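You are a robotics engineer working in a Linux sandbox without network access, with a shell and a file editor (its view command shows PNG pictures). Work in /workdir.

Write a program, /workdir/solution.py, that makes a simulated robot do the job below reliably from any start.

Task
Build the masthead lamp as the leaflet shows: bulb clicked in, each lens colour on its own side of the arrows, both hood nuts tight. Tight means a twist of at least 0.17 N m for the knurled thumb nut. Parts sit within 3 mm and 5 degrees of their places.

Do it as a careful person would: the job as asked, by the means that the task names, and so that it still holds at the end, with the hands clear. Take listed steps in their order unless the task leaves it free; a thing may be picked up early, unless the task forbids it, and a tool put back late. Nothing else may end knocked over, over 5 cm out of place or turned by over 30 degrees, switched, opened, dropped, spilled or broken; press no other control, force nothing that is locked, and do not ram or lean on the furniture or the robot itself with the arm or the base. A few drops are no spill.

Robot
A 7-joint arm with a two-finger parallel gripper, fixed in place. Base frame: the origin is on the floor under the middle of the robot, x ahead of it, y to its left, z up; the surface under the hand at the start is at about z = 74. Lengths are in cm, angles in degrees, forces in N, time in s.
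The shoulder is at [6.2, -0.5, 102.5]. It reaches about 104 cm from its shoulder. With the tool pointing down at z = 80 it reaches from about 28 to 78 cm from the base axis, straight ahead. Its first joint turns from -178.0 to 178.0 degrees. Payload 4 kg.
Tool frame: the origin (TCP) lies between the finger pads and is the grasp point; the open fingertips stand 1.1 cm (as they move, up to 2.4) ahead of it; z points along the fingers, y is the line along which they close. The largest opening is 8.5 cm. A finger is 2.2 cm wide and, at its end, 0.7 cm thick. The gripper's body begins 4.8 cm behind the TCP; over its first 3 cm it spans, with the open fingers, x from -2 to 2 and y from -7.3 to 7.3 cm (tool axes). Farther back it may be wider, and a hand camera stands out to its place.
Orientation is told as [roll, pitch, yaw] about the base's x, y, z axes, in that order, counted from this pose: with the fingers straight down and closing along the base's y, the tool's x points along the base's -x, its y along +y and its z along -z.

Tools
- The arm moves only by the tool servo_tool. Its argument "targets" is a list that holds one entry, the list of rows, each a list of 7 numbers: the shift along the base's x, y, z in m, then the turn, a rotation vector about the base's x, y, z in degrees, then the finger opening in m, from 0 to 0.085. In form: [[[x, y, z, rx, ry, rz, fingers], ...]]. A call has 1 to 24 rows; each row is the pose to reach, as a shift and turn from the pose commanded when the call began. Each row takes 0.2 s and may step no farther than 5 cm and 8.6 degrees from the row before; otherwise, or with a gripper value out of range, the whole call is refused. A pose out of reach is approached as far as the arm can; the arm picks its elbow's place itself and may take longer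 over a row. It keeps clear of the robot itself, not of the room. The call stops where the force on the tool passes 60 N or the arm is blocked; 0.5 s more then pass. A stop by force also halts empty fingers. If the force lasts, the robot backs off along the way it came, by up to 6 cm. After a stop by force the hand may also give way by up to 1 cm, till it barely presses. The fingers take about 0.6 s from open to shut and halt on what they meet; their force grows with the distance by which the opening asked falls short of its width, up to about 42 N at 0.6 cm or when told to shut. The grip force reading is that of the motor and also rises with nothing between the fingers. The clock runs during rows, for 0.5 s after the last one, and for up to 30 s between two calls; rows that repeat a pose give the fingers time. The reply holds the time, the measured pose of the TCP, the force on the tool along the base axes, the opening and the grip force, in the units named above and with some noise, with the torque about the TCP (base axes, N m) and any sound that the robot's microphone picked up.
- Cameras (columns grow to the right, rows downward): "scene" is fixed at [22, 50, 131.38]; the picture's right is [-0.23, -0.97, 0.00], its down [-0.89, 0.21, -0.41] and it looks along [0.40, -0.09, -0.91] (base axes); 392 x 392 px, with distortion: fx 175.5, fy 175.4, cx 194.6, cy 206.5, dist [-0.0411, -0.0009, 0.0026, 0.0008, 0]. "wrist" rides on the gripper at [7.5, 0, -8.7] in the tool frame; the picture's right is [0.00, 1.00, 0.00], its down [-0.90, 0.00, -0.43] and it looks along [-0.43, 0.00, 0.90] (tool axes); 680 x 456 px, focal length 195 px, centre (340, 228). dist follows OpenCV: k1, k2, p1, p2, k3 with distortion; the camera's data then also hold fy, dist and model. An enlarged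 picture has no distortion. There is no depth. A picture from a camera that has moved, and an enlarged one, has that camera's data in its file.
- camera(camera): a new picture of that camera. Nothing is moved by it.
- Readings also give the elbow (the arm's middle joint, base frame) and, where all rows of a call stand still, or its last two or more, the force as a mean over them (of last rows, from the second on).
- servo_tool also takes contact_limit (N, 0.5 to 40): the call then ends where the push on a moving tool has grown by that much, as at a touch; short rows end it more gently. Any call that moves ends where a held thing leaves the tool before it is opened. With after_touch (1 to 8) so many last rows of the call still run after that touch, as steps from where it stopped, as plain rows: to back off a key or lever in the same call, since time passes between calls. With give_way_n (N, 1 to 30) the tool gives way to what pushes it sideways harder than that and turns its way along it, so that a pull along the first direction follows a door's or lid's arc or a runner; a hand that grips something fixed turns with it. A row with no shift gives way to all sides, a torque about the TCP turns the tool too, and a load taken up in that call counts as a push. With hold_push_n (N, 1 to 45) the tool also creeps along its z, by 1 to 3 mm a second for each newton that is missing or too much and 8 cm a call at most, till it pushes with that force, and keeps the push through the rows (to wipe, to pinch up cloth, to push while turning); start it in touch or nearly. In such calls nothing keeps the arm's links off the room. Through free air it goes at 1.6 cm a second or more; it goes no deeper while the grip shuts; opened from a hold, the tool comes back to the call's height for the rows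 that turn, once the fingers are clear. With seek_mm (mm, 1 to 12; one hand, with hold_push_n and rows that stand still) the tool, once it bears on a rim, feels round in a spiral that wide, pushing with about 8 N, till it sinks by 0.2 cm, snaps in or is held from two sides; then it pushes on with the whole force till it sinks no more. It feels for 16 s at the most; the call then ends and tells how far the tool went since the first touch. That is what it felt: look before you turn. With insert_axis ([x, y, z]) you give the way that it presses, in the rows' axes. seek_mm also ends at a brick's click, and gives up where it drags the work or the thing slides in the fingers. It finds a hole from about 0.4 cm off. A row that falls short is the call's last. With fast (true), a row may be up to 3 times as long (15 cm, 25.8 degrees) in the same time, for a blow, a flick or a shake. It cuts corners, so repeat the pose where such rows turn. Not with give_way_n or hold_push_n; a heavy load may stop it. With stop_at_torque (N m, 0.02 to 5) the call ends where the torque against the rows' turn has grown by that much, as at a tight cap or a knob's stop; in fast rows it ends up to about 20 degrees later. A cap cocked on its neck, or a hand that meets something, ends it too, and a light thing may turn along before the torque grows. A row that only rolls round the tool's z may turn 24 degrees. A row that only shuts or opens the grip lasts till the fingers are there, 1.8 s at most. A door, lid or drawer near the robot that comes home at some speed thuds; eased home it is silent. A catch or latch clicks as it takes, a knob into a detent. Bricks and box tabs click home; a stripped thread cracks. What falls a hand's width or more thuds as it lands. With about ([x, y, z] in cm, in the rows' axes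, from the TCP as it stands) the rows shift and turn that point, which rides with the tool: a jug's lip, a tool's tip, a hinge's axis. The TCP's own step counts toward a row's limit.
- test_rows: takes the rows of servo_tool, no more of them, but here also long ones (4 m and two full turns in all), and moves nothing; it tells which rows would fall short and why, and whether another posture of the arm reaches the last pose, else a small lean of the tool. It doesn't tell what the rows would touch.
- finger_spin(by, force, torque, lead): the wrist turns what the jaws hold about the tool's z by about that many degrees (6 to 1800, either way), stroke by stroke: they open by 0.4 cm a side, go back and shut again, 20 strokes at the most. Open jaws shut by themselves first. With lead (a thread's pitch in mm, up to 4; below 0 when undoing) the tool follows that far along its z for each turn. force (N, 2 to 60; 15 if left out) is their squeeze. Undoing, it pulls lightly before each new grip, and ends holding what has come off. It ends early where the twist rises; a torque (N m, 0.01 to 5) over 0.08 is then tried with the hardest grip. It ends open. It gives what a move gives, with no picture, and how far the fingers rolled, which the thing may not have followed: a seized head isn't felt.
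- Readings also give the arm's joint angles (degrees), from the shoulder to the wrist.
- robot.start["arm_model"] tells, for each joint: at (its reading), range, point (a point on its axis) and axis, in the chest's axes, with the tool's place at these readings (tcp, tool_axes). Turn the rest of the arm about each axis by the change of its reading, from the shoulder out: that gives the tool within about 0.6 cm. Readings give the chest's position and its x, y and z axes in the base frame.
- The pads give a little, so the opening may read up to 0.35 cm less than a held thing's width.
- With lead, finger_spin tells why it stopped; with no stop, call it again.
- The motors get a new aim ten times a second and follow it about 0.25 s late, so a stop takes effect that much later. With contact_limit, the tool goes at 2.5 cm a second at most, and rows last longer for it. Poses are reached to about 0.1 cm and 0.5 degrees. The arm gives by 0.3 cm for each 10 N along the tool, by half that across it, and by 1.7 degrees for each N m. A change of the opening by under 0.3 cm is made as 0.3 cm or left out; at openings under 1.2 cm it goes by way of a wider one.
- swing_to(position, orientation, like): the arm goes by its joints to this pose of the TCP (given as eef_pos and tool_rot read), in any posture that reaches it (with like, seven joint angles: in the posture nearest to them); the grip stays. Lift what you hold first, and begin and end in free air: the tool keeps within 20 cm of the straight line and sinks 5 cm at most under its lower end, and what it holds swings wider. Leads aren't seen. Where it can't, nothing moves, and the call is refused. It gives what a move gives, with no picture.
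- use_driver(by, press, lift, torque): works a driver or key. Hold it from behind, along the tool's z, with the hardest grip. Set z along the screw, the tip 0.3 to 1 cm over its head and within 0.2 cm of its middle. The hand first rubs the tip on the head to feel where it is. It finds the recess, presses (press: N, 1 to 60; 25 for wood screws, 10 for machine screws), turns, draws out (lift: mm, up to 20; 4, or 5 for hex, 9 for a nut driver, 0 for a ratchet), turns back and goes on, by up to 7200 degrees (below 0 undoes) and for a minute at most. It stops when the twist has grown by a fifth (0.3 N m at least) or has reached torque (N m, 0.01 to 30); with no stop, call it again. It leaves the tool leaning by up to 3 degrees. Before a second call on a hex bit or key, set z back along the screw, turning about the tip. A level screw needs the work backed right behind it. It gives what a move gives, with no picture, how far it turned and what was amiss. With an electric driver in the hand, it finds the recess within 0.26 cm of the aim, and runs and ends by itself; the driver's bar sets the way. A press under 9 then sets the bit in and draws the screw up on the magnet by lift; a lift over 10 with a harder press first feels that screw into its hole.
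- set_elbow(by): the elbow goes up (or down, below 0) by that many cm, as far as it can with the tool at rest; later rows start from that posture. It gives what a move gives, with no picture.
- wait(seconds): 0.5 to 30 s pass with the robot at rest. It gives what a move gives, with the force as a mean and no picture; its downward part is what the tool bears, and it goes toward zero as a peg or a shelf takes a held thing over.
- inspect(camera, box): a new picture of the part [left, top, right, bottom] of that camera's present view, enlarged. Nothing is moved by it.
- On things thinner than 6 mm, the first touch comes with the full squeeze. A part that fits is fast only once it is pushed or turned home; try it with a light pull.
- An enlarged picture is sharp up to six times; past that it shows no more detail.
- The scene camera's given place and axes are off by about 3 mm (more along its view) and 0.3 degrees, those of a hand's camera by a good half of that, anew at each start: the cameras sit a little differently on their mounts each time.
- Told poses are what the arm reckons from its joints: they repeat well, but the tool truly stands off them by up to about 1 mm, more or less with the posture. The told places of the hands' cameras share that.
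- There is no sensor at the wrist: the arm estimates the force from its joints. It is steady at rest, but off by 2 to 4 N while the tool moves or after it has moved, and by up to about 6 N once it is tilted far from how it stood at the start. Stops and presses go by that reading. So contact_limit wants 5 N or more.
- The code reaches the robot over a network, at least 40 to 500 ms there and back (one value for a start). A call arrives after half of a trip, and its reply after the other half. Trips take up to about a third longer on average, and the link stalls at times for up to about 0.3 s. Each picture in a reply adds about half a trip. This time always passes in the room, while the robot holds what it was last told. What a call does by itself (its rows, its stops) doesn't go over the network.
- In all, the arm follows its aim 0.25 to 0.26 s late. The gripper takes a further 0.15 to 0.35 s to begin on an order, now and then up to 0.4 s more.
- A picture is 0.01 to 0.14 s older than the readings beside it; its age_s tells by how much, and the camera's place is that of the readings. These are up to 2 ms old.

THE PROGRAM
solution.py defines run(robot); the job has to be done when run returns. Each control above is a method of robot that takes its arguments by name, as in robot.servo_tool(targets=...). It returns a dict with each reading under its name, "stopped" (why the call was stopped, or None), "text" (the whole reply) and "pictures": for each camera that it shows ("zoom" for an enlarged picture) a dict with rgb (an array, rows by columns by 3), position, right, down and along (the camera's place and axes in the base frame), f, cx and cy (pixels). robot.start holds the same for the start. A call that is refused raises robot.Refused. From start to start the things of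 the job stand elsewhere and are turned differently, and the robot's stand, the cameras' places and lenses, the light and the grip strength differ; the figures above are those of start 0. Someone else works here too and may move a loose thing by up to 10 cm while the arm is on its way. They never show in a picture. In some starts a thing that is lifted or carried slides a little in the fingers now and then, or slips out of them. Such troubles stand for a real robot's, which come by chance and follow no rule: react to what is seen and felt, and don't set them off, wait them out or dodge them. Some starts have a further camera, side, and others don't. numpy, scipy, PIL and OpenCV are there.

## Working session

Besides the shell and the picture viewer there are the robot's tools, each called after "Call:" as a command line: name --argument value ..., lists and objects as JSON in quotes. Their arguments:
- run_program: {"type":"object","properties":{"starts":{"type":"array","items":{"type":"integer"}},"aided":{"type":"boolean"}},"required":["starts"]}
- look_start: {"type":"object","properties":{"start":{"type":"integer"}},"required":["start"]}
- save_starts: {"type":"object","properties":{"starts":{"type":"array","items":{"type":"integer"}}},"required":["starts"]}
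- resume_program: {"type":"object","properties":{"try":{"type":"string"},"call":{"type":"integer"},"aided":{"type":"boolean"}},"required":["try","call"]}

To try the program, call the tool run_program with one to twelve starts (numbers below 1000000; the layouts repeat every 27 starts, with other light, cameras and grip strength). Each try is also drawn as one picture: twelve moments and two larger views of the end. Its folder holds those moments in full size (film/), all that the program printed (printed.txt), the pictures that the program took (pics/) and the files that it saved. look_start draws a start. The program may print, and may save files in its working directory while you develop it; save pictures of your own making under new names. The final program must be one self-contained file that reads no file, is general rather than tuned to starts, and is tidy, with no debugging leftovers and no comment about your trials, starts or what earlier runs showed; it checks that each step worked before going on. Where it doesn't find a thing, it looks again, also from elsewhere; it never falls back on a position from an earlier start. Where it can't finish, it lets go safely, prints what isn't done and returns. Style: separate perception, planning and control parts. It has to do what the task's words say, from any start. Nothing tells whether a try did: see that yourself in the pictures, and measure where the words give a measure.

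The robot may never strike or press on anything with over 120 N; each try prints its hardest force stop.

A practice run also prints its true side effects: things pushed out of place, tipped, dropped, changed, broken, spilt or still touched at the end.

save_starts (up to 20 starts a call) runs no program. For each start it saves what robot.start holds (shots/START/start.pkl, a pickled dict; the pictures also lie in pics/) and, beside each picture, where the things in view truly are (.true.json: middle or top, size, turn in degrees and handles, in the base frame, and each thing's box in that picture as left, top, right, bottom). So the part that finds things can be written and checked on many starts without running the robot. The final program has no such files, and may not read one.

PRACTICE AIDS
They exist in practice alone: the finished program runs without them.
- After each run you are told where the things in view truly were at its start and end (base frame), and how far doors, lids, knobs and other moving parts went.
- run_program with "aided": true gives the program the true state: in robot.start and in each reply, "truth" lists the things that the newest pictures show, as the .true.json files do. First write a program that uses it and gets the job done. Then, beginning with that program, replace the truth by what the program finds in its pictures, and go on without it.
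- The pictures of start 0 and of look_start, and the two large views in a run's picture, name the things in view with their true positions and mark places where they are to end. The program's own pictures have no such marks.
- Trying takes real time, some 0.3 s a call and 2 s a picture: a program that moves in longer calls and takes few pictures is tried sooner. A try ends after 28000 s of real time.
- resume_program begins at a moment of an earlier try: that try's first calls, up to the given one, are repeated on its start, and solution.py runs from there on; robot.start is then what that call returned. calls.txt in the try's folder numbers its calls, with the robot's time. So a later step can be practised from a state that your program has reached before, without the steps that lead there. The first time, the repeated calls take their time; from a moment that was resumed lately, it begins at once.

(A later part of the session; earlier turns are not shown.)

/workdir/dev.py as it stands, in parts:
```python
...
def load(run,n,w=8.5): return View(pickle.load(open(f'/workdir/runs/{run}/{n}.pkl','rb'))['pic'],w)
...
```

```bash
cd /workdir; cat src/20_models.py src/30_perception.py
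```

```text
# ----------------------------------------------------------------------------
# Models. The lamp's frame: x along the arrows, y to the left, z up from the board.
# ----------------------------------------------------------------------------

ORIGIN = np.zeros(3)
BOARD_LOW, BOARD_HIGH = np.array([-14.5, -40.0]), np.array([20.5, 40.0])
BOARD_THICKNESS = 1.2
RING_AT, RING_HEIGHT = np.array([9.0, 16.0, 0.0]), 1.0
PEGS_AT = ([11.0, -13.4, 0.0], [11.0, -19.0, 0.0])
GROOVE_FLOOR, GROOVE_LIP, SOCKET_TOP, POST_TOP, STUD_TOP = 3.87, 4.4, 5.8, 9.9, 11.9
POST_ANGLES, STUD_CIRCLE = (0.0, 112.5, -112.5), 5.81
LENS_INNER, LENS_OUTER, LENS_HEIGHT = 3.95, 4.61, 5.96
BULB_RADIUS, CAP_LENGTH, BULB_LENGTH = 1.05, 1.5, 4.6
HOOD_RADIUS, LUG_HEIGHT, KNOB_RADIUS, HOOD_HEIGHT = 5.18, 0.47, 1.4, 3.2
NUT_RADIUS, NUT_HEIGHT = 1.24, 1.4
PAD_HALF_WIDTH, PAD_LENGTH = 1.1, 3.75


def arrow(tip, tail, half_width, y, z, count):
    return outline(np.array([[tip, y, z], [tail, y + half_width, z], [tail, y - half_width, z]]), count)


def lamp_shape():
    pieces = [box([-7.5, -7.5, 0], [7.5, 7.5, 0.8]), drum(5.0, 0.8, 3.4), drum(6.6, 3.4, GROOVE_FLOOR),
              drum(3.78, GROOVE_FLOOR, GROOVE_LIP), drum(1.2, GROOVE_LIP, SOCKET_TOP),
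              *wall(4.72, 5.02, GROOVE_FLOOR, GROOVE_LIP)]
    edges = [arrow(7.09, 4.8, 1.37, side * 5.03, 0.97, 8) for side in (1, -1)]
    edges += [outline(polar(7.51 * 2 ** 0.5, np.arange(45, 360, 90), z), 12) for z in (0.0, 0.8)]
    edges += [arc(6.6, GROOVE_FLOOR, 60), arc(6.6, 3.4, 40), arc(3.77, GROOVE_LIP, 24), arc(4.72, GROOVE_LIP, 24),
              arc(1.2, SOCKET_TOP, 24), arc(1.2, GROOVE_LIP, 16)]
    cylinders = [(1.2, GROOVE_LIP, SOCKET_TOP, ORIGIN, 4)]
    for angle, top in zip(POST_ANGLES, (11.1, STUD_TOP, STUD_TOP)):
        post = box([3.63, -0.29, GROOVE_FLOOR], [6.49, 0.29, POST_TOP], Pose(R=turn(Z, angle)))
        stud = polar(STUD_CIRCLE, angle)
        pieces += [post, drum(0.29, POST_TOP, top, stud)]
        edges += [line(post[i], post[i + 1], 8) for i in (0, 2, 4, 6)] + [outline(post[[1, 3, 7, 5]], 3)]
        cylinders.append((0.29, POST_TOP, top - 0.2, stud, 6))
    return Shape(pieces, edges, cylinders)


def ring_shape():
    edges = [arc(1.6, RING_HEIGHT, 40), arc(1.6, 0, 24), arc(0.83, RING_HEIGHT - 0.1, 24)]
    return Shape(wall(0.83, 1.6, 0, RING_HEIGHT - 0.05), edges, [(1.6, 0, RING_HEIGHT, ORIGIN, 4)])


def fittings_shape():
    """The board's rim and pegs."""
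    (x0, y0), (x1, y1) = BOARD_LOW, BOARD_HIGH
    strips = [(x0, y0, x1, y0 + 0.7), (x0, y1 - 0.7, x1, y1), (x0, y0, x0 + 0.7, y1), (x1 - 0.7, y0, x1, y1)]
    return Shape([box([a, b, -BOARD_THICKNESS], [c, d, 0.4]) for a, b, c, d in strips]
                 + [drum(0.25, 0, 0.75, at) for at in PEGS_AT])


def lens_shape(half_angle):
    edges = [arc(r, z, count, half_angle=half_angle)
             for r in (LENS_INNER, LENS_OUTER) for z, count in ((0, 16), (LENS_HEIGHT, 24))]
    for end in (half_angle, -half_angle):
        edges.append(line(polar(LENS_INNER, end), polar(LENS_INNER, end, LENS_HEIGHT), 12))
        edges += [line(polar(LENS_INNER, end, z), polar(LENS_OUTER, end, z), 4) for z in (0, LENS_HEIGHT)]
        edges += [line(polar(LENS_OUTER, end, z), polar(LENS_OUTER, end, z + 0.7), 2) for z in (0, LENS_HEIGHT - 0.7)]
    return Shape(wall(LENS_INNER, LENS_OUTER, 0, LENS_HEIGHT, half_angle), edges)


def hood_shape():
    pieces = [drum(HOOD_RADIUS, 0, LUG_HEIGHT), drum(HOOD_RADIUS, LUG_HEIGHT, 1.3, top_radius=KNOB_RADIUS),
              drum(KNOB_RADIUS, 1.3, HOOD_HEIGHT - 0.1)]
    edges = [arc(HOOD_RADIUS, LUG_HEIGHT, 48), arc(HOOD_RADIUS, 0, 36), arc(KNOB_RADIUS, 1.3, 12),
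             arrow(1.04, -0.72, 1.06, 0, HOOD_HEIGHT + 0.05, 7)]
    for angle in POST_ANGLES:
        at = polar(STUD_CIRCLE, angle)
        pieces.append(drum(1.06, 0, LUG_HEIGHT, at))
        edges += [arc(1.06, LUG_HEIGHT, 20, at), arc(1.06, 0, 12, at), arc(0.43, LUG_HEIGHT, 10, at)]
    return Shape(pieces, edges, [(KNOB_RADIUS, 1.3, HOOD_HEIGHT - 0.4, ORIGIN, 4)])


def bulb_shape():
    pieces = [drum(BULB_RADIUS, CAP_LENGTH, BULB_LENGTH - 0.15), drum(0.75, 0.1, CAP_LENGTH),
              drum(0.9, BULB_LENGTH - 0.15, BULB_LENGTH), drum(0.62, 0, 0.1)]
    edges = [arc(BULB_RADIUS, CAP_LENGTH, 36), arc(0.755, CAP_LENGTH, 16), arc(0.63, 0, 24), arc(0.92, BULB_LENGTH, 30)]
    edges += [arc(1.09, row + side * 0.21, 18) for row in (2.2, 3.0, 3.8) for side in (-1, 1)]
    return Shape(pieces, edges, [(1.06, CAP_LENGTH, BULB_LENGTH - 0.3, ORIGIN, 10), (0.755, 0.1, CAP_LENGTH, ORIGIN, 10)])


def nut_shape():
    edges = [arc(NUT_RADIUS - 0.01, NUT_HEIGHT, 60), arc(NUT_RADIUS - 0.01, 0.4, 40), arc(0.32, NUT_HEIGHT, 24)]
    return Shape([drum(1.2, 0.4, NUT_HEIGHT), drum(0.6, 0, 0.4)], edges, [(NUT_RADIUS, 0.4, NUT_HEIGHT, ORIGIN, 4)])


def fingertip(opening):
    """How far the fingertips stand ahead of the tool centre point."""
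    return np.sqrt(5.75 ** 2 - (opening / 2 - 0.57) ** 2) - 3.3


@functools.lru_cache(None)
def pads_shape(opening):
    tip, w = fingertip(opening), PAD_HALF_WIDTH
    profile = [(w, tip - PAD_LENGTH), (w, tip - 0.25), (w - 0.4, tip), (0.4 - w, tip), (-w, tip - 0.25), (-w, tip - PAD_LENGTH)]
    pieces, edges = [], []
    for side in (1, -1):
        face, back = (np.array([[x, side * (opening / 2 + d), z] for x, z in profile]) for d in (0.0, 0.68))
        pieces.append(np.vstack([face, back]))
        edges += [line(back[0], back[1], 10), line(face[1], back[1], 8), line(face[2], face[3], 6),
                  line(face[4], face[5], 12), line(face[0], back[0], 6)]
    return Shape(pieces, edges)


@functools.lru_cache(None)
def hand_shape(opening):
    """The gripper with its camera and the wrist, in the tool's frame."""
    tip, half, w = fingertip(opening), opening / 2, PAD_HALF_WIDTH
    finger = [box([-w, half, tip - PAD_LENGTH], [w, half + 0.7, tip]),
              box([-0.8, half + 0.7, tip - 4.5], [0.8, half + 1.45, tip - 0.6]),
              np.vstack([box([-1.45, half + 0.05, tip - 4.8], [1.45, half + 1.6, tip - PAD_LENGTH]),
                         box([-2.0, 0.6, -8.4], [2.0, 2.4, -6.0])]),
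              np.vstack([box([-1.3, half + 1.4, tip - 5.4], [1.3, half + 3.4, tip - 4.2]),
                         box([-1.3, 3.0, -9.6], [1.3, 7.0 + 0.05 * opening, -6.8])])]
    body = [box([-2.0, -4.2, -10], [2.0, 4.2, -7.5]), box([-2.0, -2.0, -8], [2.0, 2.0, -4.8]),
            drum(4.0, -15, -10), drum(4.8, -36, -15), box([-5.6, -1.9, -12.2], [-3, 1.9, -8.3]),
            box([3.5, -4.6, -17.2], [8.2, 4.6, -13.5])]
    camera = np.array([[x, y, z] for x, z in ((6.4, -9.4), (8.9, -8.3), (10, -10.6), (3.8, -12.8)) for y in (-2.2, 2.2)])
    return Shape(finger + [piece * [1, -1, 1] for piece in finger] + body + [camera])


@functools.lru_cache(None)
def sight_blocker(opening):
    """What the hand camera can see of the gripper."""
    return Shape(hand_shape(opening).pieces[:10])


LAMP, RING, FITTINGS = lamp_shape(), ring_shape(), fittings_shape()
BULB, HOOD, NUT = bulb_shape(), hood_shape(), nut_shape()
SIDE_LENS, STERN_LENS = lens_shape(51.2), lens_shape(62.7)


# ----------------------------------------------------------------------------
# Perception
# ----------------------------------------------------------------------------

Fit = collections.namedtuple("Fit", "pose support count")
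Matches = collections.namedtuple("Matches", "points pixels normals weights scale")

ON_BOARD = np.array([0.5, 0.5, 0.0, 0.0, 0.0, 8.0])


def camera_pose(picture):
    axes = np.array([picture["right"], picture["down"], picture["along"]]).T
    return Pose(picture["position"], Rotation.from_matrix(axes).as_matrix())


def sample(image, pixels):
    pixels = np.atleast_3d(pixels).astype(np.float32)
    return cv2.remap(image, pixels[..., 0], pixels[..., 1], cv2.INTER_LINEAR, borderMode=cv2.BORDER_REPLICATE)


def solve(residuals, start, sigmas, scale):
    """Robust least squares; each unknown is drawn to zero by its sigma, and held there where that is 0."""
    x = start.copy()
    free = np.flatnonzero(sigmas)
    for _ in range(3):
        errors, weights = residuals(x)
        slopes = np.stack([(residuals(x + 1e-3 * np.eye(len(x))[i])[0] - errors) / 1e-3 for i in free], axis=1)
        weights = weights / (scale * (1 + (errors / scale) ** 2)) ** 2
        prior = 1 / sigmas[free] ** 2
        x[free] -= np.linalg.solve(slopes.T @ (slopes * weights[:, None]) + np.diag(prior),
                                   slopes.T @ (weights * errors) + prior * x[free])
    return x


class View:
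    """A picture of the hand camera, with the tool's pose and the camera's mount on the tool."""

    def __init__(self, picture, told_mount, mount, opening):
        self.tool = camera_pose(picture) @ told_mount.inverse()
        self.camera = self.tool @ mount
        self.opening = round(opening, 1)
        self.focal = picture["f"]
        self.centre = np.array([picture["cx"], picture["cy"]]) - 0.5
        self.rgb = np.asarray(picture["rgb"])
        self.size = np.array(self.rgb.shape[1::-1])
        self.image = cv2.GaussianBlur(self.rgb.astype(np.float32), (0, 0), 1.0)
        slopes = np.linalg.norm(self.image[::3, 1:] - self.image[::3, :-1], axis=2)
        self.grain = max(1.0, float(np.median(slopes)))

    def project(self, points, camera=None):
        local = (camera or self.camera).local(points)
        return self.centre + self.focal * local[..., :2] / np.maximum(local[..., 2:], 0.1)

    def scale(self, point):
        """Pixels to a centimetre at a point."""
        return self.focal / max(self.camera.local(point)[2], 1.0)

    def sees(self, points, blockers=(), hand=True):
        pixels = self.project(points)
        seen = ((pixels > 3) & (pixels < self.size - 4)).all(axis=1)
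        eye = self.camera.p
        if hand:
            seen &= ~sight_blocker(self.opening).hides(self.tool.local(points), self.tool.local(eye), 0.08)
        for shape, pose in blockers:
            ends = self.project(pose.apply(shape.corners))
            near = seen & ((pixels > ends.min(axis=0)) & (pixels < ends.max(axis=0))).all(axis=1)
            if near.any():
                seen[near] = ~shape.hides(pose.local(points[near]), pose.local(eye))
        return seen

    def match(self, shape, pose, reach, blockers=(), hand=True):
        """For each visible edge point of the shape, the picture's nearest strong edge within reach (cm)."""
        edges = shape.edges(pose.local(self.camera.p))
        edges = edges[self.sees(pose.apply(edges[:, :3]), [(shape, pose), *blockers], hand)]
        scale = self.scale(pose.apply(shape.middle))
        if not len(edges):
            return Matches(np.zeros((0, 3)), np.zeros((0, 2)), np.zeros((0, 2)), np.zeros(0), scale)
        pixels = self.project(pose.apply(edges[:, :3]))
        along = unit(self.project(pose.apply(edges[:, :3] + 0.01 * edges[:, 3:])) - pixels + 1e-9)
        normals = along @ [[0, 1], [-1, 0]]
        span = max(2.0, reach * scale)
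        steps = np.arange(-int(span) - 2, int(span) + 2.1, 0.5)
        track = pixels[:, None] + steps[:, None] * normals[:, None]
        profile = sum(sample(self.image, track + k * along[:, None]) for k in (-2, 0, 2)) / 3
        slope = np.linalg.norm(profile[:, 2:] - profile[:, :-2], axis=2) / self.grain
        before, here, after = slope[:, :-2], slope[:, 1:-1], slope[:, 2:]
        steps = steps[2:-2]
        strength = here / (here + 4.0) * ((here >= before) & (here > after) & (here > 2.0))
        best = (strength * np.exp(-(steps / span) ** 2)).argmax(axis=1)
        at = (np.arange(len(best)), best)
        offsets = steps[best] + 0.25 * (before[at] - after[at]) / np.minimum(before[at] - 2 * here[at] + after[at], -1e-6)
        offsets = np.where(strength[at] > 0, offsets, 0.0)
        return Matches(edges[:, :3], pixels + offsets[:, None] * normals, normals, strength[at], scale)

    def misfit(self, matches, pose, camera=None):
        """Distances in cm between the shape's edges and the picture's."""
        pixels = self.project(pose.apply(matches.points), camera)
        return ((pixels - matches.pixels) * matches.normals).sum(axis=1) / matches.scale

    def colour(self, points, blockers=()):
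        points = points[self.sees(points, blockers)]
        return sample(self.image, self.project(points)[None])[0] if len(points) else np.zeros((0, 3))


def judge(shape, pose, views, blockers=(), hand=True):
    """The share of the shape's visible edge points that lie on an edge of the pictures."""
    hits = []
    for view in views:
        matches = view.match(shape, pose, 0.08, blockers, hand)
        tolerance = max(0.05, 0.9 / matches.scale)
        hits.append(np.minimum(matches.weights / 0.6, 1) * np.exp(-(view.misfit(matches, pose) / tolerance) ** 2 / 2))
    hits = np.concatenate(hits)
    return Fit(pose, float(hits.sum() / (len(hits) + 5)), len(hits))


def refine(shape, pose, views, sigmas, blockers=(), reaches=(0.4, 0.25, 0.12, 0.07), axes=np.eye(3), pivot=None):
    """Fit a shape to the pictures' edges. The sigmas (cm, degrees) say how free it is along and about the axes."""
    pivot = pose.apply(shape.middle) if pivot is None else pivot

    def placed(x):
        return pose.nudged(np.r_[axes @ x[:3], axes @ x[3:]], pivot)

    def residuals(x):
        trial = placed(x)
        return (np.concatenate([view.misfit(m, trial) for view, m in zip(views, matches)]),
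                np.concatenate([m.weights for m in matches]))

    step = np.zeros(6)
    for reach in reaches:
        matches = [view.match(shape, placed(step), reach, blockers) for view in views]
        step = solve(residuals, step, np.asarray(sigmas, float), reach / 2)
    return judge(shape, placed(step), views, blockers)


def calibrate(lamp, views, pad_views, mount):
    """The camera's true mount and the lamp's pose, from pictures of the lamp and of the finger pads."""
    sigmas = np.array([0.5, 0.5, 0.5, 0, 0, 2, 0.3, 0.3, 0.3, 0.3, 0.3, 0.3])

    def residuals(x):
        pose, trial = lamp.nudged(x[:6]), mount.nudged(x[6:])
        errors = [view.misfit(m, pose, view.tool @ trial) for view, m in zip(views, on_lamp)]
        errors += [view.misfit(m, view.tool, view.tool @ trial) for view, m in zip(pad_views, on_pads)]
        return np.concatenate(errors), np.concatenate([m.weights for m in on_lamp] + [2 * m.weights for m in on_pads])

    step = np.zeros(12)
    for reach in (0.5, 0.4, 0.25, 0.15, 0.1, 0.07, 0.07):
        on_lamp = [view.match(LAMP, lamp.nudged(step[:6]), reach) for view in views]
        on_pads = [view.match(pads_shape(view.opening), view.tool, reach, hand=False) for view in pad_views]
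        step = solve(residuals, step, sigmas, reach / 2)
        for view in views + pad_views:
            view.camera = view.tool @ mount.nudged(step[6:])
    return mount.nudged(step[6:]), judge(LAMP, lamp.nudged(step[:6]), views)


class EdgeMap:
    """Edge directions of several pictures, laid onto level planes over a patch of the board."""

    def __init__(self, views, frame, low, high, cell):
        self.views, self.frame, self.cell = views, frame, cell
        self.low = np.asarray(low, float)
        self.shape = tuple(np.ceil((np.asarray(high) - low) / cell).astype(int))
        self.border = int(11.0 / cell)
        self.layers = {}

    def layer(self, height):
        """Twice the edge direction as a complex number, its size the edge's strength."""
        level = round(height / self.cell)
        if level not in self.layers:
            xs, ys = (low + self.cell / 2 * (np.arange(2 * (n + 2 * self.border)) - 2 * self.border)
                      for low, n in zip(self.low, self.shape))
            points = self.frame.apply(np.stack(np.broadcast_arrays(xs[:, None], ys, level * self.cell), axis=-1))
            total, count = 0.0, 0.0
            for view in self.views:
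                pixels = view.project(points)
                seen = sample(self.open_sight(view), pixels) * ((pixels > 1) & (pixels < view.size - 2)).all(axis=-1)
                blur = max(0.3, 0.2 * self.cell * view.scale(points[len(xs) // 2, len(ys) // 2]))
                flat = sample(cv2.GaussianBlur(view.rgb, (0, 0), blur), pixels).astype(np.float32)
                slope = cv2.Sobel(flat, -1, 0, 1) + 1j * cv2.Sobel(flat, -1, 1, 0)
                field = (slope ** 2).sum(axis=2)
                total = total + seen * field / (np.abs(field) + 70.0 ** 2)
                count = count + seen
            total = total / np.maximum(count, 1.0) ** 0.75
            smooth = cv2.GaussianBlur(np.dstack([total.real, total.imag]).astype(np.float32), (0, 0), 0.8)[::2, ::2]
            self.layers[level] = np.ascontiguousarray(smooth.transpose(2, 0, 1))
        return self.layers[level]

    @staticmethod
    @functools.lru_cache(8)
    def open_sight(view):
        mask = np.ones(view.rgb.shape[:2], np.float32)
        for piece in sight_blocker(view.opening).pieces:
            pixels = np.clip(view.project(view.tool.apply(piece)), -20000, 20000)
            hull = cv2.convexHull(pixels.astype(np.int32))
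            cv2.fillConvexPoly(mask, hull, 0.0)
        return cv2.erode(mask, np.ones((9, 9)))

    def find(self, shape, rest, yaws, count):
        """The likeliest poses of a shape that lies as in its pose of rest, turned by one of the yaws."""
        above = rest.local([0.0, 0.0, 1e4])
        edges = shape.edges(above)
        edges = edges[~shape.hides(edges[:, :3], above) & (np.abs(edges[:, 3:] @ rest.R[2]) < 0.7)]
        edges = edges[::1 + len(edges) // 160]
        scores = np.zeros((len(yaws), *self.shape), np.float32)
        for score, yaw in zip(scores, yaws):
            pose = Pose(R=turn(Z, yaw)) @ rest
            tangents = edges[:, 3:] @ pose.R.T
            twice = 2 * np.arctan2(tangents[:, 1], tangents[:, 0])
            for point, angle in zip(pose.apply(edges[:, :3]), twice):
                i, j = np.round(point[:2] / self.cell).astype(int) + self.border
                patch = self.layer(point[2])[:, i:i + self.shape[0], j:j + self.shape[1]]
                score -= np.float32(np.cos(angle)) * patch[0] + np.float32(np.sin(angle)) * patch[1]
        poses = []
        for _ in range(count):
            k, i, j = np.unravel_index(scores.argmax(), scores.shape)
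            poses.append(self.frame @ Pose([*(self.low + self.cell * np.array([i, j])), 0], turn(Z, yaws[k])) @ rest)
            near = int(1.2 / self.cell)
            alike = np.abs(wrap(np.asarray(yaws) - yaws[k])) < 35
            scores[alike, max(i - near, 0):i + near + 1, max(j - near, 0):j + near + 1] = -np.inf
        return poses
```

```bash
cd /workdir; cat kin.py dev.py lib0.py m.py; cat solution.py
```

```text
class Kin:
    def __init__(s,start):
        m=start['arm_model']; s.q0=np.array(m['at']); s.pt=np.array(m['point']); s.ax=np.array(m['axis']); s.ax/=np.linalg.norm(s.ax,axis=1)[:,None]
        s.tcp=np.array(m['tcp']); s.R=np.array(m['tool_axes']).T; s.o=np.array(start['chest position']); s.rng=np.array(m['range'])
    def fk(s,q):
        R=np.eye(3); t=np.zeros(3); P=[];A=[]
        Rs=Rot.from_rotvec(s.ax*np.radians(q-s.q0)[:,None]).as_matrix()
        for i in range(7):
            P.append(R@s.pt[i]+t); A.append(R@s.ax[i])
            t=t+R@(s.pt[i]-Rs[i]@s.pt[i]); R=R@Rs[i]
        return R@s.tcp+t+s.o, R@s.R, np.array(P)+s.o, np.array(A)
    def ik(s,p,R,q=None):
        az=np.degrees(np.arctan2(p[1],p[0]-6))
        yaw=rpy_of(R)[2]
        if q is None: q=np.array([az,30,0,80,0,70,(yaw-az)%360-180.])
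        q=np.array(q,float); free=[0,1,3,4,5,6]
        for it in range(60):
            pp,RR,P,A=s.fk(q)
            e=np.r_[p-pp,30*Rot.from_matrix(R@RR.T).as_rotvec()]
            if np.abs(e).max()<0.01: break
            J=np.vstack([np.cross(A,pp-P).T,30*A.T])[:,free]
            dq=np.degrees(np.linalg.solve(J.T@J+0.5*np.eye(6),J.T@e)); q[free]+=dq*min(1,20/np.abs(dq).max())
        q[6]=(q[6]+180)%360-180
        return q,np.abs(e).max()
import pickle, sys
for f in ('00_head','10_geometry'): exec(open(f'/workdir/src/{f}.py').read())
np.set_printoptions(precision=3,suppress=True,linewidth=160)
MOUNT=Pose([7.5,0,-8.7],np.array([[0,1,0],[-0.9027,0,-0.4302],[-0.4302,0,0.9027]]).T); 
u_,_,v_=np.linalg.svd(MOUNT.R); MOUNT.R=u_@v_
class View:
    def __init__(s,pic,w=8.5):
        R=np.array([pic['right'],pic['down'],pic['along']]).T; u,_,v=np.linalg.svd(R)
        s.told=Pose(pic['position'],u@v); s.tool=s.told@MOUNT.inverse(); s.f=pic['f']; s.c=np.array([pic['cx'],pic['cy']])-0.5
        s.rgb=pic['rgb']; s.img=cv2.GaussianBlur(pic['rgb'].astype('f4'),(0,0),1.0); s.w=w
    def cam(s,m): return s.tool@MOUNT.nudged(m[:6])
    def project(s,P,m):
        q=s.cam(m).local(P); return s.c+s.f*(1+(m[6] if len(m)>6 else 0))*q[...,:2]/q[...,2:]
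def load(run,n,w=8.5): return View(pickle.load(open(f'/workdir/runs/{run}/{n}.pkl','rb'))['pic'],w)
def tip(w): return np.sqrt(5.75**2-(w/2-0.57)**2)-3.3
@functools.lru_cache(None)
def hand(w):
    t=tip(w); P=[]
    for s in (1,-1):
        M=np.array([1,s,1])
        P.append(box([-1.1,w/2,t-3.75],[1.1,w/2+0.7,t])*M)
        P.append(box([-0.8,w/2+.7,t-4.5],[0.8,w/2+1.4,t-0.6])*M)
        P.append(np.vstack([box([-1.5,w/2+0.1,t-5.1],[1.5,w/2+3.3,t-3.9]),box([-2,0.6,-8.4],[2,7.0,-6.5])])*M)
    P.append(box([-2,-4,-10],[2,4,-4.8])); P.append(drum(3.8,-20,-10))
    return Shape(P)
def sample(img,uv):
    return cv2.remap(img,uv[...,0].astype('f4'),uv[...,1].astype('f4'),cv2.INTER_LINEAR,borderMode=cv2.BORDER_REPLICATE)
def visible(v,shape,pose,m,others=(),usehand=True):
    eye=v.cam(m).p; E=shape.edges(pose.local(eye)); P=pose.apply(E[:,:3])
    ok=~shape.hides(E[:,:3],pose.local(eye))
    if usehand: ok&=~hand(v.w).hides(v.tool.local(P),v.tool.local(eye),0.1)
    for sh,po in others: ok&=~sh.hides(po.local(P),po.local(eye))
    uv=v.project(P,m); ok&=(uv>3).all(1)&(uv<[676,452]).all(1)
    return E,ok
def match(v,shape,pose,m,reach,others=(),usehand=True):
    E,ok=visible(v,shape,pose,m,others,usehand); idx=np.flatnonzero(ok); E=E[ok]
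    P=pose.apply(E[:,:3]); uv=v.project(P,m); t=unit(v.project(P+0.01*E[:,3:]@pose.R.T,m)-uv); n=t@[[0,1],[-1,0]]
    sc=v.f/np.linalg.norm(P-v.cam(m).p,axis=1).mean(); r=max(2.0,reach*sc)
    s=np.arange(-int(r)-2,int(r)+2.01,0.5)
    prof=sum(sample(v.img,uv[:,None]+s[None,:,None]*n[:,None]+k*t[:,None]) for k in (-2,0,2))/3
    g=np.linalg.norm(prof[:,2:]-prof[:,:-2],axis=2)/(np.linalg.norm(prof[:,1:-1],axis=2)+60)**0.5/15; s=s[1:-1]
    pk=(g[:,1:-1]>=g[:,:-2])&(g[:,1:-1]>g[:,2:]); gg=g[:,1:-1]
    sco=pk*gg/(gg+0.03)*np.exp(-0.5*(s[1:-1]/r*1.5)**2); k=sco.argmax(1)+1; i=np.arange(len(k))
    a,b,c=g[i,k-1],g[i,k],g[i,k+1]; off=s[k]+0.25*(a-c)/np.minimum(a-2*b+c,-1e-9)
    wgt=(b/(b+0.03))*(b>0.012)*(sco.max(1)>0)
    return idx,uv+off[:,None]*n,n,wgt,sc
def solve(fn,x,sig,scale,iters=4):
    x=x.copy(); free=np.flatnonzero(sig>0)
    for it in range(iters):
        r,w=fn(x); J=np.stack([(fn(x+1e-3*np.eye(len(x))[i])[0]-r)/1e-3 for i in free],1)
        W=w/(1+(r/scale)**2)**2/scale**2
        H=J.T@(J*W[:,None])+np.diag(1/sig[free]**2)
        x[free]-=np.linalg.solve(H,J.T@(W*r)+x[free]/sig[free]**2)
    return x,r,w
def overlay(v,shape,pose,m,others=(),usehand=True,S=1):
    im=cv2.resize(v.rgb[:,:,::-1],None,fx=S,fy=S,interpolation=cv2.INTER_CUBIC); E,ok=visible(v,shape,pose,m,others,usehand)
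    for u in v.project(pose.apply(E[ok,:3]),m): cv2.circle(im,tuple((((u+.5)*S-.5)*16).astype(int)),14,(255,0,255),-1,cv2.LINE_AA,4)
    return im
def grid(ims,cols,name='/workdir/v/a.jpg'):
    ims=list(ims)+[ims[0]*0]*(-len(ims)%cols)
    cv2.imwrite(name,np.vstack([np.hstack(ims[i:i+cols]) for i in range(0,len(ims),cols)]),[1,92])
def calib(make,dims,views,pose,m,psig,msig,reaches,dsig=0.1,vsig=0.05,fixed=(),usehand=True,posefn=None,others=()):
    """fit dims, pose, mount and a small shift per view"""
    keys=[k for k in dims if k not in fixed]; nv=len(views); D=dict(dims); m=np.array(m,float)
    x=np.zeros(6+7+len(keys)+3*nv); sig=np.r_[psig,msig,[dsig*(20 if k[0]=='a' else 1) for k in keys],[vsig]*3*nv]
    cache={}
    def un(x):
        key=tuple(x[13:13+len(keys)])
        if key not in cache: cache[key]=make({**dims,**{k:dims[k]+key[i] for i,k in enumerate(keys)}})
        po=pose.nudged(x[:6]); sh=x[13+len(keys):].reshape(-1,3)
        return cache[key],[(posefn(v,po) if posefn else po).shifted(sh[i]) for i,v in enumerate(views)],m+x[6:13]
    for reach in reaches:
        sh,ps,mm=un(x); M=[match(v,sh,p,mm,reach,others,usehand) for v,p in zip(views,ps)]
        def fn(x):
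            sh,ps,mm=un(x); R=[];W=[]
            for v,p,(idx,q,n,w,sc) in zip(views,ps,M):
                E=sh.edges(p.local(v.cam(mm).p))[idx]; R.append(((v.project(p.apply(E[:,:3]),mm)-q)*n).sum(1)/sc); W.append(w)
            return np.concatenate(R),np.concatenate(W)
        x,r,w=solve(fn,x,sig,reach/2.5,2)
    sh,ps,mm=un(x)
    print('med res',np.median(np.abs(r[w>0])).round(4),'pose',pose.nudged(x[:6]).p,x[3:6],'mount',mm,'\nshifts',x[13+len(keys):].reshape(-1,3).std(0))
    print({k:round(float(dims[k]+x[13+i]),3) for i,k in enumerate(keys)})
    return sh,ps,mm
import numpy as np, cv2, pickle
from scipy.spatial.transform import Rotation as Rot
R0=np.diag([-1.,1.,-1.])
def rot_of(rpy): return Rot.from_euler('xyz',rpy,degrees=True).as_matrix()@R0
def rpy_of(R): return Rot.from_matrix(R@R0.T).as_euler('xyz',degrees=True)
def Rz(a): return Rot.from_euler('z',a,degrees=True).as_matrix()
def Ry(a): return Rot.from_euler('y',a,degrees=True).as_matrix()
def Rx(a): return Rot.from_euler('x',a,degrees=True).as_matrix()
def down(yaw,pitch=0): return Rz(yaw)@Ry(pitch)@R0
class Arm:
    def __init__(s,robot):
        s.r=robot; s.last=robot.start
        s.p=np.array(s.last['eef_pos'],float); s.R=rot_of(s.last['tool_rot']); s.g=min(8.5,s.last['grip_width']); s.n=0
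    def sync(s):
        s.p=np.array(s.last['eef_pos'],float); s.R=rot_of(s.last['tool_rot'])
    def move(s,p=None,R=None,g=None,step=4.0,astep=8.0,hold=0,**kw):
        p=s.p.copy() if p is None else np.array(p,float); R=s.R if R is None else R
        g=s.g if g is None else g
        while True:
            d=p-s.p; rv=Rot.from_matrix(R@s.R.T).as_rotvec(degrees=True)
            n=max(1,int(np.ceil(max(np.linalg.norm(d)/step,np.linalg.norm(rv)/astep))))
            m=min(n,24-hold)
            rows=[[*(d*(i+1)/n/100),*(rv*(i+1)/n),g/100] for i in range(m)]
            if m==n: rows+= [rows[-1]]*hold
            s.last=s.r.servo_tool(targets=[[[float(v) for v in r] for r in rows]],**kw); s.g=g
            if s.last['stopped']:
                print('STOP',s.last['text']); s.sync(); return s.last
            s.p=s.p+d*m/n; s.R=Rot.from_rotvec(rv*m/n,degrees=True).as_matrix()@s.R
            if m==n: return s.last
    def save(s,name,pic):
        pickle.dump(dict(pic=pic,p=s.last['eef_pos'],rot=s.last['tool_rot']),open(name+'.pkl','wb'))
        cv2.imwrite(name+'.png',pic['rgb'][:,:,::-1])
    def shot(s,name):
        r=s.r.camera(camera='wrist'); s.save(name,r['pictures']['wrist']); s.cam=r['pictures']['wrist']; return s.cam
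    def zoom(s,name,P,half,camera='wrist'):
        c=s.r.camera(camera=camera)['pictures'][camera]
        u,v=proj(c,P); 
        r=s.r.inspect(camera=camera,box=[int(u-half),int(v-half),int(u+half),int(v+half)])
        s.save(name,r['pictures']['zoom']); return r
    def look(s,P,dist,yaw,pitch,off=0):
        R=down(yaw,pitch); a=R@np.array([-0.43,0,0.903])
        a=R@Ry(off)@np.array([-0.43,0,0.903])
        cam=np.array(P)-a*dist
        return cam-R@np.array([7.5,0,-8.7]),R
def proj(c,P):
    d=np.asarray(P,float)-c['position']; z=d@c['along']
    return c['cx']+c['f']*(d@c['right'])/z, c['cy']+c['f']*(d@c['down'])/z
import sys, cv2, numpy as np
# usage: m.py out cols [-r] [-s scale] files...
a=sys.argv[1:]; out=a.pop(0); cols=int(a.pop(0)); rot=False; sc=1
while a[0].startswith('-'):
    f=a.pop(0)
    if f=='-r': rot=True
    if f=='-s': sc=float(a.pop(0))
ims=[]
for f in a:
    im=cv2.imread(f)
    if im is None: continue
    if rot: im=cv2.rotate(im,cv2.ROTATE_180)
    if sc!=1: im=cv2.resize(im,None,fx=sc,fy=sc,interpolation=cv2.INTER_CUBIC if sc>1 else cv2.INTER_AREA)
    cv2.putText(im,'/'.join(f.split('/')[-2:])[-40:],(4,14),0,0.45,(0,255,255),1)
    ims.append(im)
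H=max(i.shape[0] for i in ims); W=max(i.shape[1] for i in ims)
rows=(len(ims)+cols-1)//cols
M=np.zeros((rows*H,cols*W,3),np.uint8)
for k,i in enumerate(ims): M[k//cols*H:k//cols*H+i.shape[0],k%cols*W:k%cols*W+i.shape[1]]=i
cv2.imwrite(out,M,[cv2.IMWRITE_JPEG_QUALITY,92])
import numpy as np, cv2, pickle
from scipy.spatial.transform import Rotation as Rot
R0=np.diag([-1.,1.,-1.])
def rot_of(rpy): return Rot.from_euler('xyz',rpy,degrees=True).as_matrix()@R0
def rpy_of(R): return Rot.from_matrix(R@R0.T).as_euler('xyz',degrees=True)
def Rz(a): return Rot.from_euler('z',a,degrees=True).as_matrix()
def Ry(a): return Rot.from_euler('y',a,degrees=True).as_matrix()
def Rx(a): return Rot.from_euler('x',a,degrees=True).as_matrix()
def down(yaw,pitch=0): return Rz(yaw)@Ry(pitch)@R0
class Arm:
    def __init__(s,robot):
        s.r=robot; s.last=robot.start
        s.p=np.array(s.last['eef_pos'],float); s.R=rot_of(s.last['tool_rot']); s.g=min(8.5,s.last['grip_width']); s.n=0
    def sync(s):
        s.p=np.array(s.last['eef_pos'],float); s.R=rot_of(s.last['tool_rot'])
    def move(s,p=None,R=None,g=None,step=4.0,astep=8.0,hold=0,**kw):
        p=s.p.copy() if p is None else np.array(p,float); R=s.R if R is None else R
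        g=s.g if g is None else g
        while True:
            d=p-s.p; rv=Rot.from_matrix(R@s.R.T).as_rotvec(degrees=True)
            n=max(1,int(np.ceil(max(np.linalg.norm(d)/step,np.linalg.norm(rv)/astep))))
            m=min(n,24-hold)
            rows=[[*(d*(i+1)/n/100),*(rv*(i+1)/n),g/100] for i in range(m)]
            if m==n: rows+= [rows[-1]]*hold
            s.last=s.r.servo_tool(targets=[[[float(v) for v in r] for r in rows]],**kw); s.g=g
            if s.last['stopped']:
                print('STOP',s.last['text']); s.sync(); return s.last
            s.p=s.p+d*m/n; s.R=Rot.from_rotvec(rv*m/n,degrees=True).as_matrix()@s.R
            if m==n: return s.last
    def save(s,name,pic):
        pickle.dump(dict(pic=pic,p=s.last['eef_pos'],rot=s.last['tool_rot']),open(name+'.pkl','wb'))
        cv2.imwrite(name+'.png',pic['rgb'][:,:,::-1])
    def shot(s,name):
        r=s.r.camera(camera='wrist'); s.save(name,r['pictures']['wrist']); s.cam=r['pictures']['wrist']; return s.cam
    def zoom(s,name,P,half,camera='wrist'):
        c=s.r.camera(camera=camera)['pictures'][camera]
        u,v=proj(c,P); 
        r=s.r.inspect(camera=camera,box=[int(u-half),int(v-half),int(u+half),int(v+half)])
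        s.save(name,r['pictures']['zoom']); return r
    def look(s,P,dist,yaw,pitch,off=0):
        R=down(yaw,pitch); a=R@np.array([-0.43,0,0.903])
        a=R@Ry(off)@np.array([-0.43,0,0.903])
        cam=np.array(P)-a*dist
        return cam-R@np.array([7.5,0,-8.7]),R
def proj(c,P):
    d=np.asarray(P,float)-c['position']; z=d@c['along']
    return c['cx']+c['f']*(d@c['right'])/z, c['cy']+c['f']*(d@c['down'])/z
class Kin:
    def __init__(s,start):
        m=start['arm_model']; s.q0=np.array(m['at']); s.pt=np.array(m['point']); s.ax=np.array(m['axis']); s.ax/=np.linalg.norm(s.ax,axis=1)[:,None]
        s.tcp=np.array(m['tcp']); s.R=np.array(m['tool_axes']).T; s.o=np.array(start['chest position']); s.rng=np.array(m['range'])
    def fk(s,q):
        R=np.eye(3); t=np.zeros(3); P=[];A=[]
        Rs=Rot.from_rotvec(s.ax*np.radians(q-s.q0)[:,None]).as_matrix()
        for i in range(7):
            P.append(R@s.pt[i]+t); A.append(R@s.ax[i])
            t=t+R@(s.pt[i]-Rs[i]@s.pt[i]); R=R@Rs[i]
        return R@s.tcp+t+s.o, R@s.R, np.array(P)+s.o, np.array(A)
    def ik(s,p,R,q=None):
        az=np.degrees(np.arctan2(p[1],p[0]-6))
        yaw=rpy_of(R)[2]
        if q is None: q=np.array([az,30,0,80,0,70,(yaw-az)%360-180.])
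        q=np.array(q,float); free=[0,1,3,4,5,6]
        for it in range(60):
            pp,RR,P,A=s.fk(q)
            e=np.r_[p-pp,30*Rot.from_matrix(R@RR.T).as_rotvec()]
            if np.abs(e).max()<0.01: break
            J=np.vstack([np.cross(A,pp-P).T,30*A.T])[:,free]
            dq=np.degrees(np.linalg.solve(J.T@J+0.5*np.eye(6),J.T@e)); q[free]+=dq*min(1,20/np.abs(dq).max())
        q[6]=(q[6]+180)%360-180
        return q,np.abs(e).max()
def run(robot):
    a=Arm(robot); k=Kin(robot.start)
    def go(p,R):
        q,e=k.ik(np.array(p,float),R)
        if e>0.1 or abs(q[6])>172 or q[3]>143 or abs(q[5])>115 or abs(q[4])>170: print('skip',q.round(0),e); return False
        try: a.last=robot.swing_to(position=[float(v) for v in p],orientation=[float(v) for v in rpy_of(R)],like=q.tolist())
        except robot.Refused as ex: print('refused',ex); return False
        a.p=np.array(p,float); a.R=R; a.last=robot.wait(seconds=0.5)
        return True
    c=robot.start['pictures']['scene']; print(c['along'])
    p=np.array([42,0,112.]); a.move(p,down(-40)); go(p,down(-40))
    ax=np.array(c['along']); M=c['position']+ax*48-np.array(c['down'])*8
    y=M-c['position']; y/=np.linalg.norm(y)
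    z=np.array([0,0,-1.]); z-=y*(z@y); z/=np.linalg.norm(z)
    for nm,R in (('side',np.c_[np.cross(y,z),y,z]),('side2',np.c_[-np.cross(y,z),-y,z]),('front',np.c_[y,np.cross(z,y),z]),('back',np.c_[-y,-np.cross(z,y),z])):
        if go(M+7*z,R):
            a.move(g=3,hold=3); a.zoom(nm,M,55,'scene')
    # small corrections
    go([50,20,98],down(200))
    for d in (0.0,0.02,0.02,0.05,0.05,-0.05,-0.05,0.1,-0.1,0.0):
        r=a.move(a.p+[d,d,d]); print(d,a.p.round(2),r['eef_pos'],r['tool_rot'],r['ft_force'])
    for d in (0.2,0.2,-0.4,0.5,-0.5):
        r=a.move(None,Rx(d)@Ry(d)@Rz(d)@a.R); print(d,rpy_of(a.R).round(2),r['eef_pos'],r['tool_rot'],r['ft_force'])
    for i in range(3):
        r=robot.wait(seconds=1); print(r['eef_pos'],r['tool_rot'],r['ft_force'],r['wrist_torque'])
    a.move([50,25,90],down(200)); 
    r=a.move(g=0,hold=3); print(r['text'])
    r=a.move([50,25,79.5]); print(r['text'])
    r=a.move([50,25,76.5],step=0.2,contact_limit=6); print(r['text'])
    for i in range(2):
        r=robot.wait(seconds=1); print(r['eef_pos'],r['tool_rot'],r['ft_force'],r['wrist_torque'])
    for i in range(5):
        r=a.move(a.p+[0,0,0.1]); print(a.p,r['eef_pos'],r['tool_rot'],r['ft_force'],r['wrist_torque'])
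    r=a.move([50,25,90]);
```

View /workdir/start0/pics/000_scene.png

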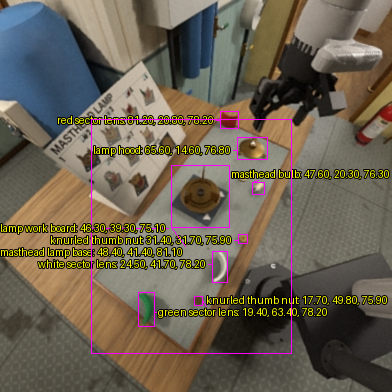

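View /workdir/start0/pics/000_wrist.png

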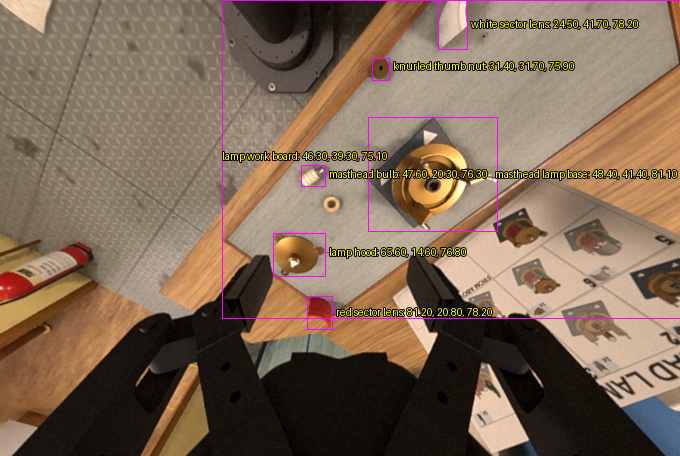

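```bash
cd /workdir; ls runs runs/* | head -150; cat shots/0/pics/*wrist*.true.json | head -c 4000; ls shots/0 shots/0/pics
```

```text
runs:
002_start1
004_start6
005_start16
005_start6
006_start25
007_start25

runs/002_start1:
pics

runs/004_start6:
base_a.pkl
base_a.png
base_az.pkl
base_az.png
base_b.pkl
base_b.png
base_bz.pkl
base_bz.png
base_c.pkl
base_c.png
base_cz.pkl
base_cz.png
base_top.pkl
base_top.png
base_topz.pkl
base_topz.png
base_topzz.pkl
base_topzz.png
bulb.pkl
bulb.png
bulbz.pkl
bulbz.png
calls.txt
film
film.png
green.pkl
green.png
greenz.pkl
greenz.png
hood.pkl
hood.png
hoodz.pkl
hoodz.png
leaf.pkl
leaf.png
leaf0.pkl
leaf0.png
leaf1.pkl
leaf1.png
leaf10.pkl
leaf10.png
leaf11.pkl
leaf11.png
leaf2.pkl
leaf2.png
leaf3.pkl
leaf3.png
leaf4.pkl
leaf4.png
leaf5.pkl
leaf5.png
leaf6.pkl
leaf6.png
leaf7.pkl
leaf7.png
leaf8.pkl
leaf8.png
leaf9.pkl
leaf9.png
leafz.pkl
leafz.png
nut.pkl
nut.png
nutz.pkl
nutz.png
pics
printed.txt
red.pkl
red.png
redz.pkl
redz.png
ring.pkl
ring.png
ringz.pkl
ringz.png
solution.py
white.pkl
white.png
whitez.pkl
whitez.png

runs/005_start16:
calls.txt
film
film.png
pics
printed.txt
solution.py

runs/005_start6:
calls.txt
film
film.png
pics
printed.txt
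solution.py

runs/006_start25:
base0.pkl
base0.png
base1.pkl
base1.png
base10.pkl
base10.png
base2.pkl
base2.png
base3.pkl
base3.png
base4.pkl
base4.png
base5.pkl
base5.png
base6.pkl
base6.png
base7.pkl
base7.png
base8.pkl
base8.png
base9.pkl
base9.png
bulb0.pkl
bulb0.png
bulb1.pkl
bulb1.png
bulb2.pkl
bulb2.png
bulb3.pkl
bulb3.png
bulb4.pkl
bulb4.png
calls.txt
film
film.png
fing0.pkl
fing0.png
fing1.3.pkl
fing1.3.png
fing2.5.pkl
{"time_s": 0.0, "things": [{"name": "red sector lens", "centre": [81.2, 20.8, 78.2], "size": [2.1, 7.2, 6.0], "yaw": 141.0, "tilt": 0, "foot_top_z": [75.2, 81.1], "box": [307, 296, 332, 329]}, {"name": "green sector lens", "centre": [19.4, 63.4, 78.2], "size": [2.1, 7.2, 6.0], "yaw": -88.0, "tilt": 0, "foot_top_z": [75.2, 81.1]}, {"name": "white sector lens", "centre": [24.5, 41.7, 78.2], "size": [2.7, 8.2, 6.0], "yaw": -117.0, "tilt": 0, "foot_top_z": [75.2, 81.1], "box": [438, 0, 467, 49]}, {"name": "lamp hood", "centre": [65.6, 14.6, 76.8], "size": [12.8, 12.0, 3.2], "yaw": -55.0, "tilt": 0, "foot_top_z": [75.2, 78.4], "box": [273, 233, 325, 276]}, {"name": "masthead bulb", "centre": [47.6, 20.3, 76.3], "size": [2.1, 2.1, 4.6], "yaw": 34.0, "tilt": 90, "foot_top_z": [75.1, 77.4], "box": [301, 165, 325, 186]}, {"name": "knurled thumb nut", "centre": [31.4, 31.7, 75.9], "size": [2.4, 2.4, 1.4], "yaw": 146.0, "tilt": 0, "foot_top_z": [75.2, 76.6], "box": [372, 58, 389, 80]}, {"name": "knurled thumb nut", "centre": [17.7, 49.8, 75.9], "size": [2.4, 2.4, 1.4], "yaw": 95.0, "tilt": 0, "foot_top_z": [75.2, 76.6]}, {"name": "masthead lamp base", "centre": [48.4, 41.4, 81.1], "size": [15.0, 15.0, 11.9], "yaw": -45.0, "tilt": 0, "foot_top_z": [75.2, 87.1], "box": [368, 117, 497, 231]}, {"name": "lamp work board", "centre": [46.3, 39.3, 75.1], "size": [80.0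, 35.0, 2.2], "yaw": -45.0, "tilt": 0, "foot_top_z": [74.0, 76.2], "box": [222, 0, 680, 318]}]}shots/0:
pics
start.pkl

shots/0/pics:
000_scene.json
000_scene.png
000_scene.true.json
000_wrist.json
000_wrist.png
000_wrist.true.json
```

```bash
cd /workdir; python3 m.py v/a.jpg 3 runs/006_start25/{base0,base5,hood1,bulb1,red1,nut1}.png; python3 m.py v/b.jpg 3 -s 0.8 runs/004_start6/leaf{z,0,1,2,3,4,5,6,7}.png; cat runs/006_start25/printed.txt | head -30; python3 -c "
import pickle
d=pickle.load(open('shots/0/start.pkl','rb')); print({k:(v if k not in('pictures',) else list(v)) for k,v in d.items()})
print({k:v for k,v in d['pictures']['wrist'].items() if k!='rgb'})"
```

```text
8.5 8.53 0.1
6 6.0 0.1
4 4.0 0.1
2.5 2.52 0.0
1.3 1.33 0.0
0 0.0 30.0
{'stopped': None, 'text': 't: 0.0\neef_pos: [48.04, 25.38, 105.24]\ntool_rot: [0.0, 0.0, 0.0]\nft_force: [0.0, 0.0, 0.0]\nwrist_torque: [0.0, 0.0, 0.0]\ngrip_width: 8.53\ngrip_force: 0.0\njoint angles: [16.8, 27.3, -24.0, 72.0, 10.8, 82.9, 140.3]\nelbow: [24.5, 4.9, 139.99]\nchest position: [-0.01, -0.01, 102.49]\nchest axes: [[1.0, 0.0004, 0.0], [-0.0004, 1.0, 0.0], [0.0, 0.0, 1.0]]', 't': 0.0, 'eef_pos': [48.04, 25.38, 105.24], 'tool_rot': [0.0, 0.0, 0.0], 'ft_force': [0.0, 0.0, 0.0], 'wrist_torque': [0.0, 0.0, 0.0], 'grip_width': 8.53, 'grip_force': 0.0, 'joint angles': [16.8, 27.3, -24.0, 72.0, 10.8, 82.9, 140.3], 'elbow': [24.5, 4.9, 139.99], 'chest position': [-0.01, -0.01, 102.49], 'chest axes': [[1.0, 0.0004, 0.0], [-0.0004, 1.0, 0.0], [0.0, 0.0, 1.0]], 'pictures': ['scene', 'wrist'], 'arm_model': {'at': [16.76, 27.34, -23.97, 71.96, 10.83, 82.89, 140.35], 'range': [[-175.0, 175.0], [-126.0, 126.0], [-175.0, 175.0], [2.0, 145.0], [-175.0, 175.0], [-117.0, 117.0], [-175.0, 175.0]], 'point': [[6.0, 0.0, -12.84], [6.15, -0.51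, 0.0], [15.59, 1.66, 18.69], [24.45, 4.94, 37.5], [39.99, 18.63, 35.03], [48.07, 25.36, 33.72], [48.05, 25.37, 16.97]], 'axis': [[0.0, 0.0, 1.0], [-0.2884, 0.9575, 0.0], [-0.4397, -0.1324, -0.8883], [-0.609, 0.7709, 0.1865], [-0.7638, -0.6334, 0.1239], [-0.6383, 0.7698, 0.0], [0.0001, 0.0001, 1.0]], 'slides': [False, False, False, False, False, False, False], 'tcp': [48.05, 25.37, 2.77], 'tool_axes': [[-1.0, -0.0002, 0.0001], [-0.0002, 1.0, -0.0001], [-0.0001, -0.0001, -1.0]]}}
{'position': array([ 40.56,  25.35, 113.96]), 'right': array([5.e-04, 1.e+00, 7.e-04]), 'down': array([ 9.027e-01, -7.000e-04,  4.302e-01]), 'along': array([ 4.302e-01,  5.000e-04, -9.027e-01]), 'f': 195.1, 'cx': 340.0, 'cy': 228.0, 'age_s': 0.111}
```

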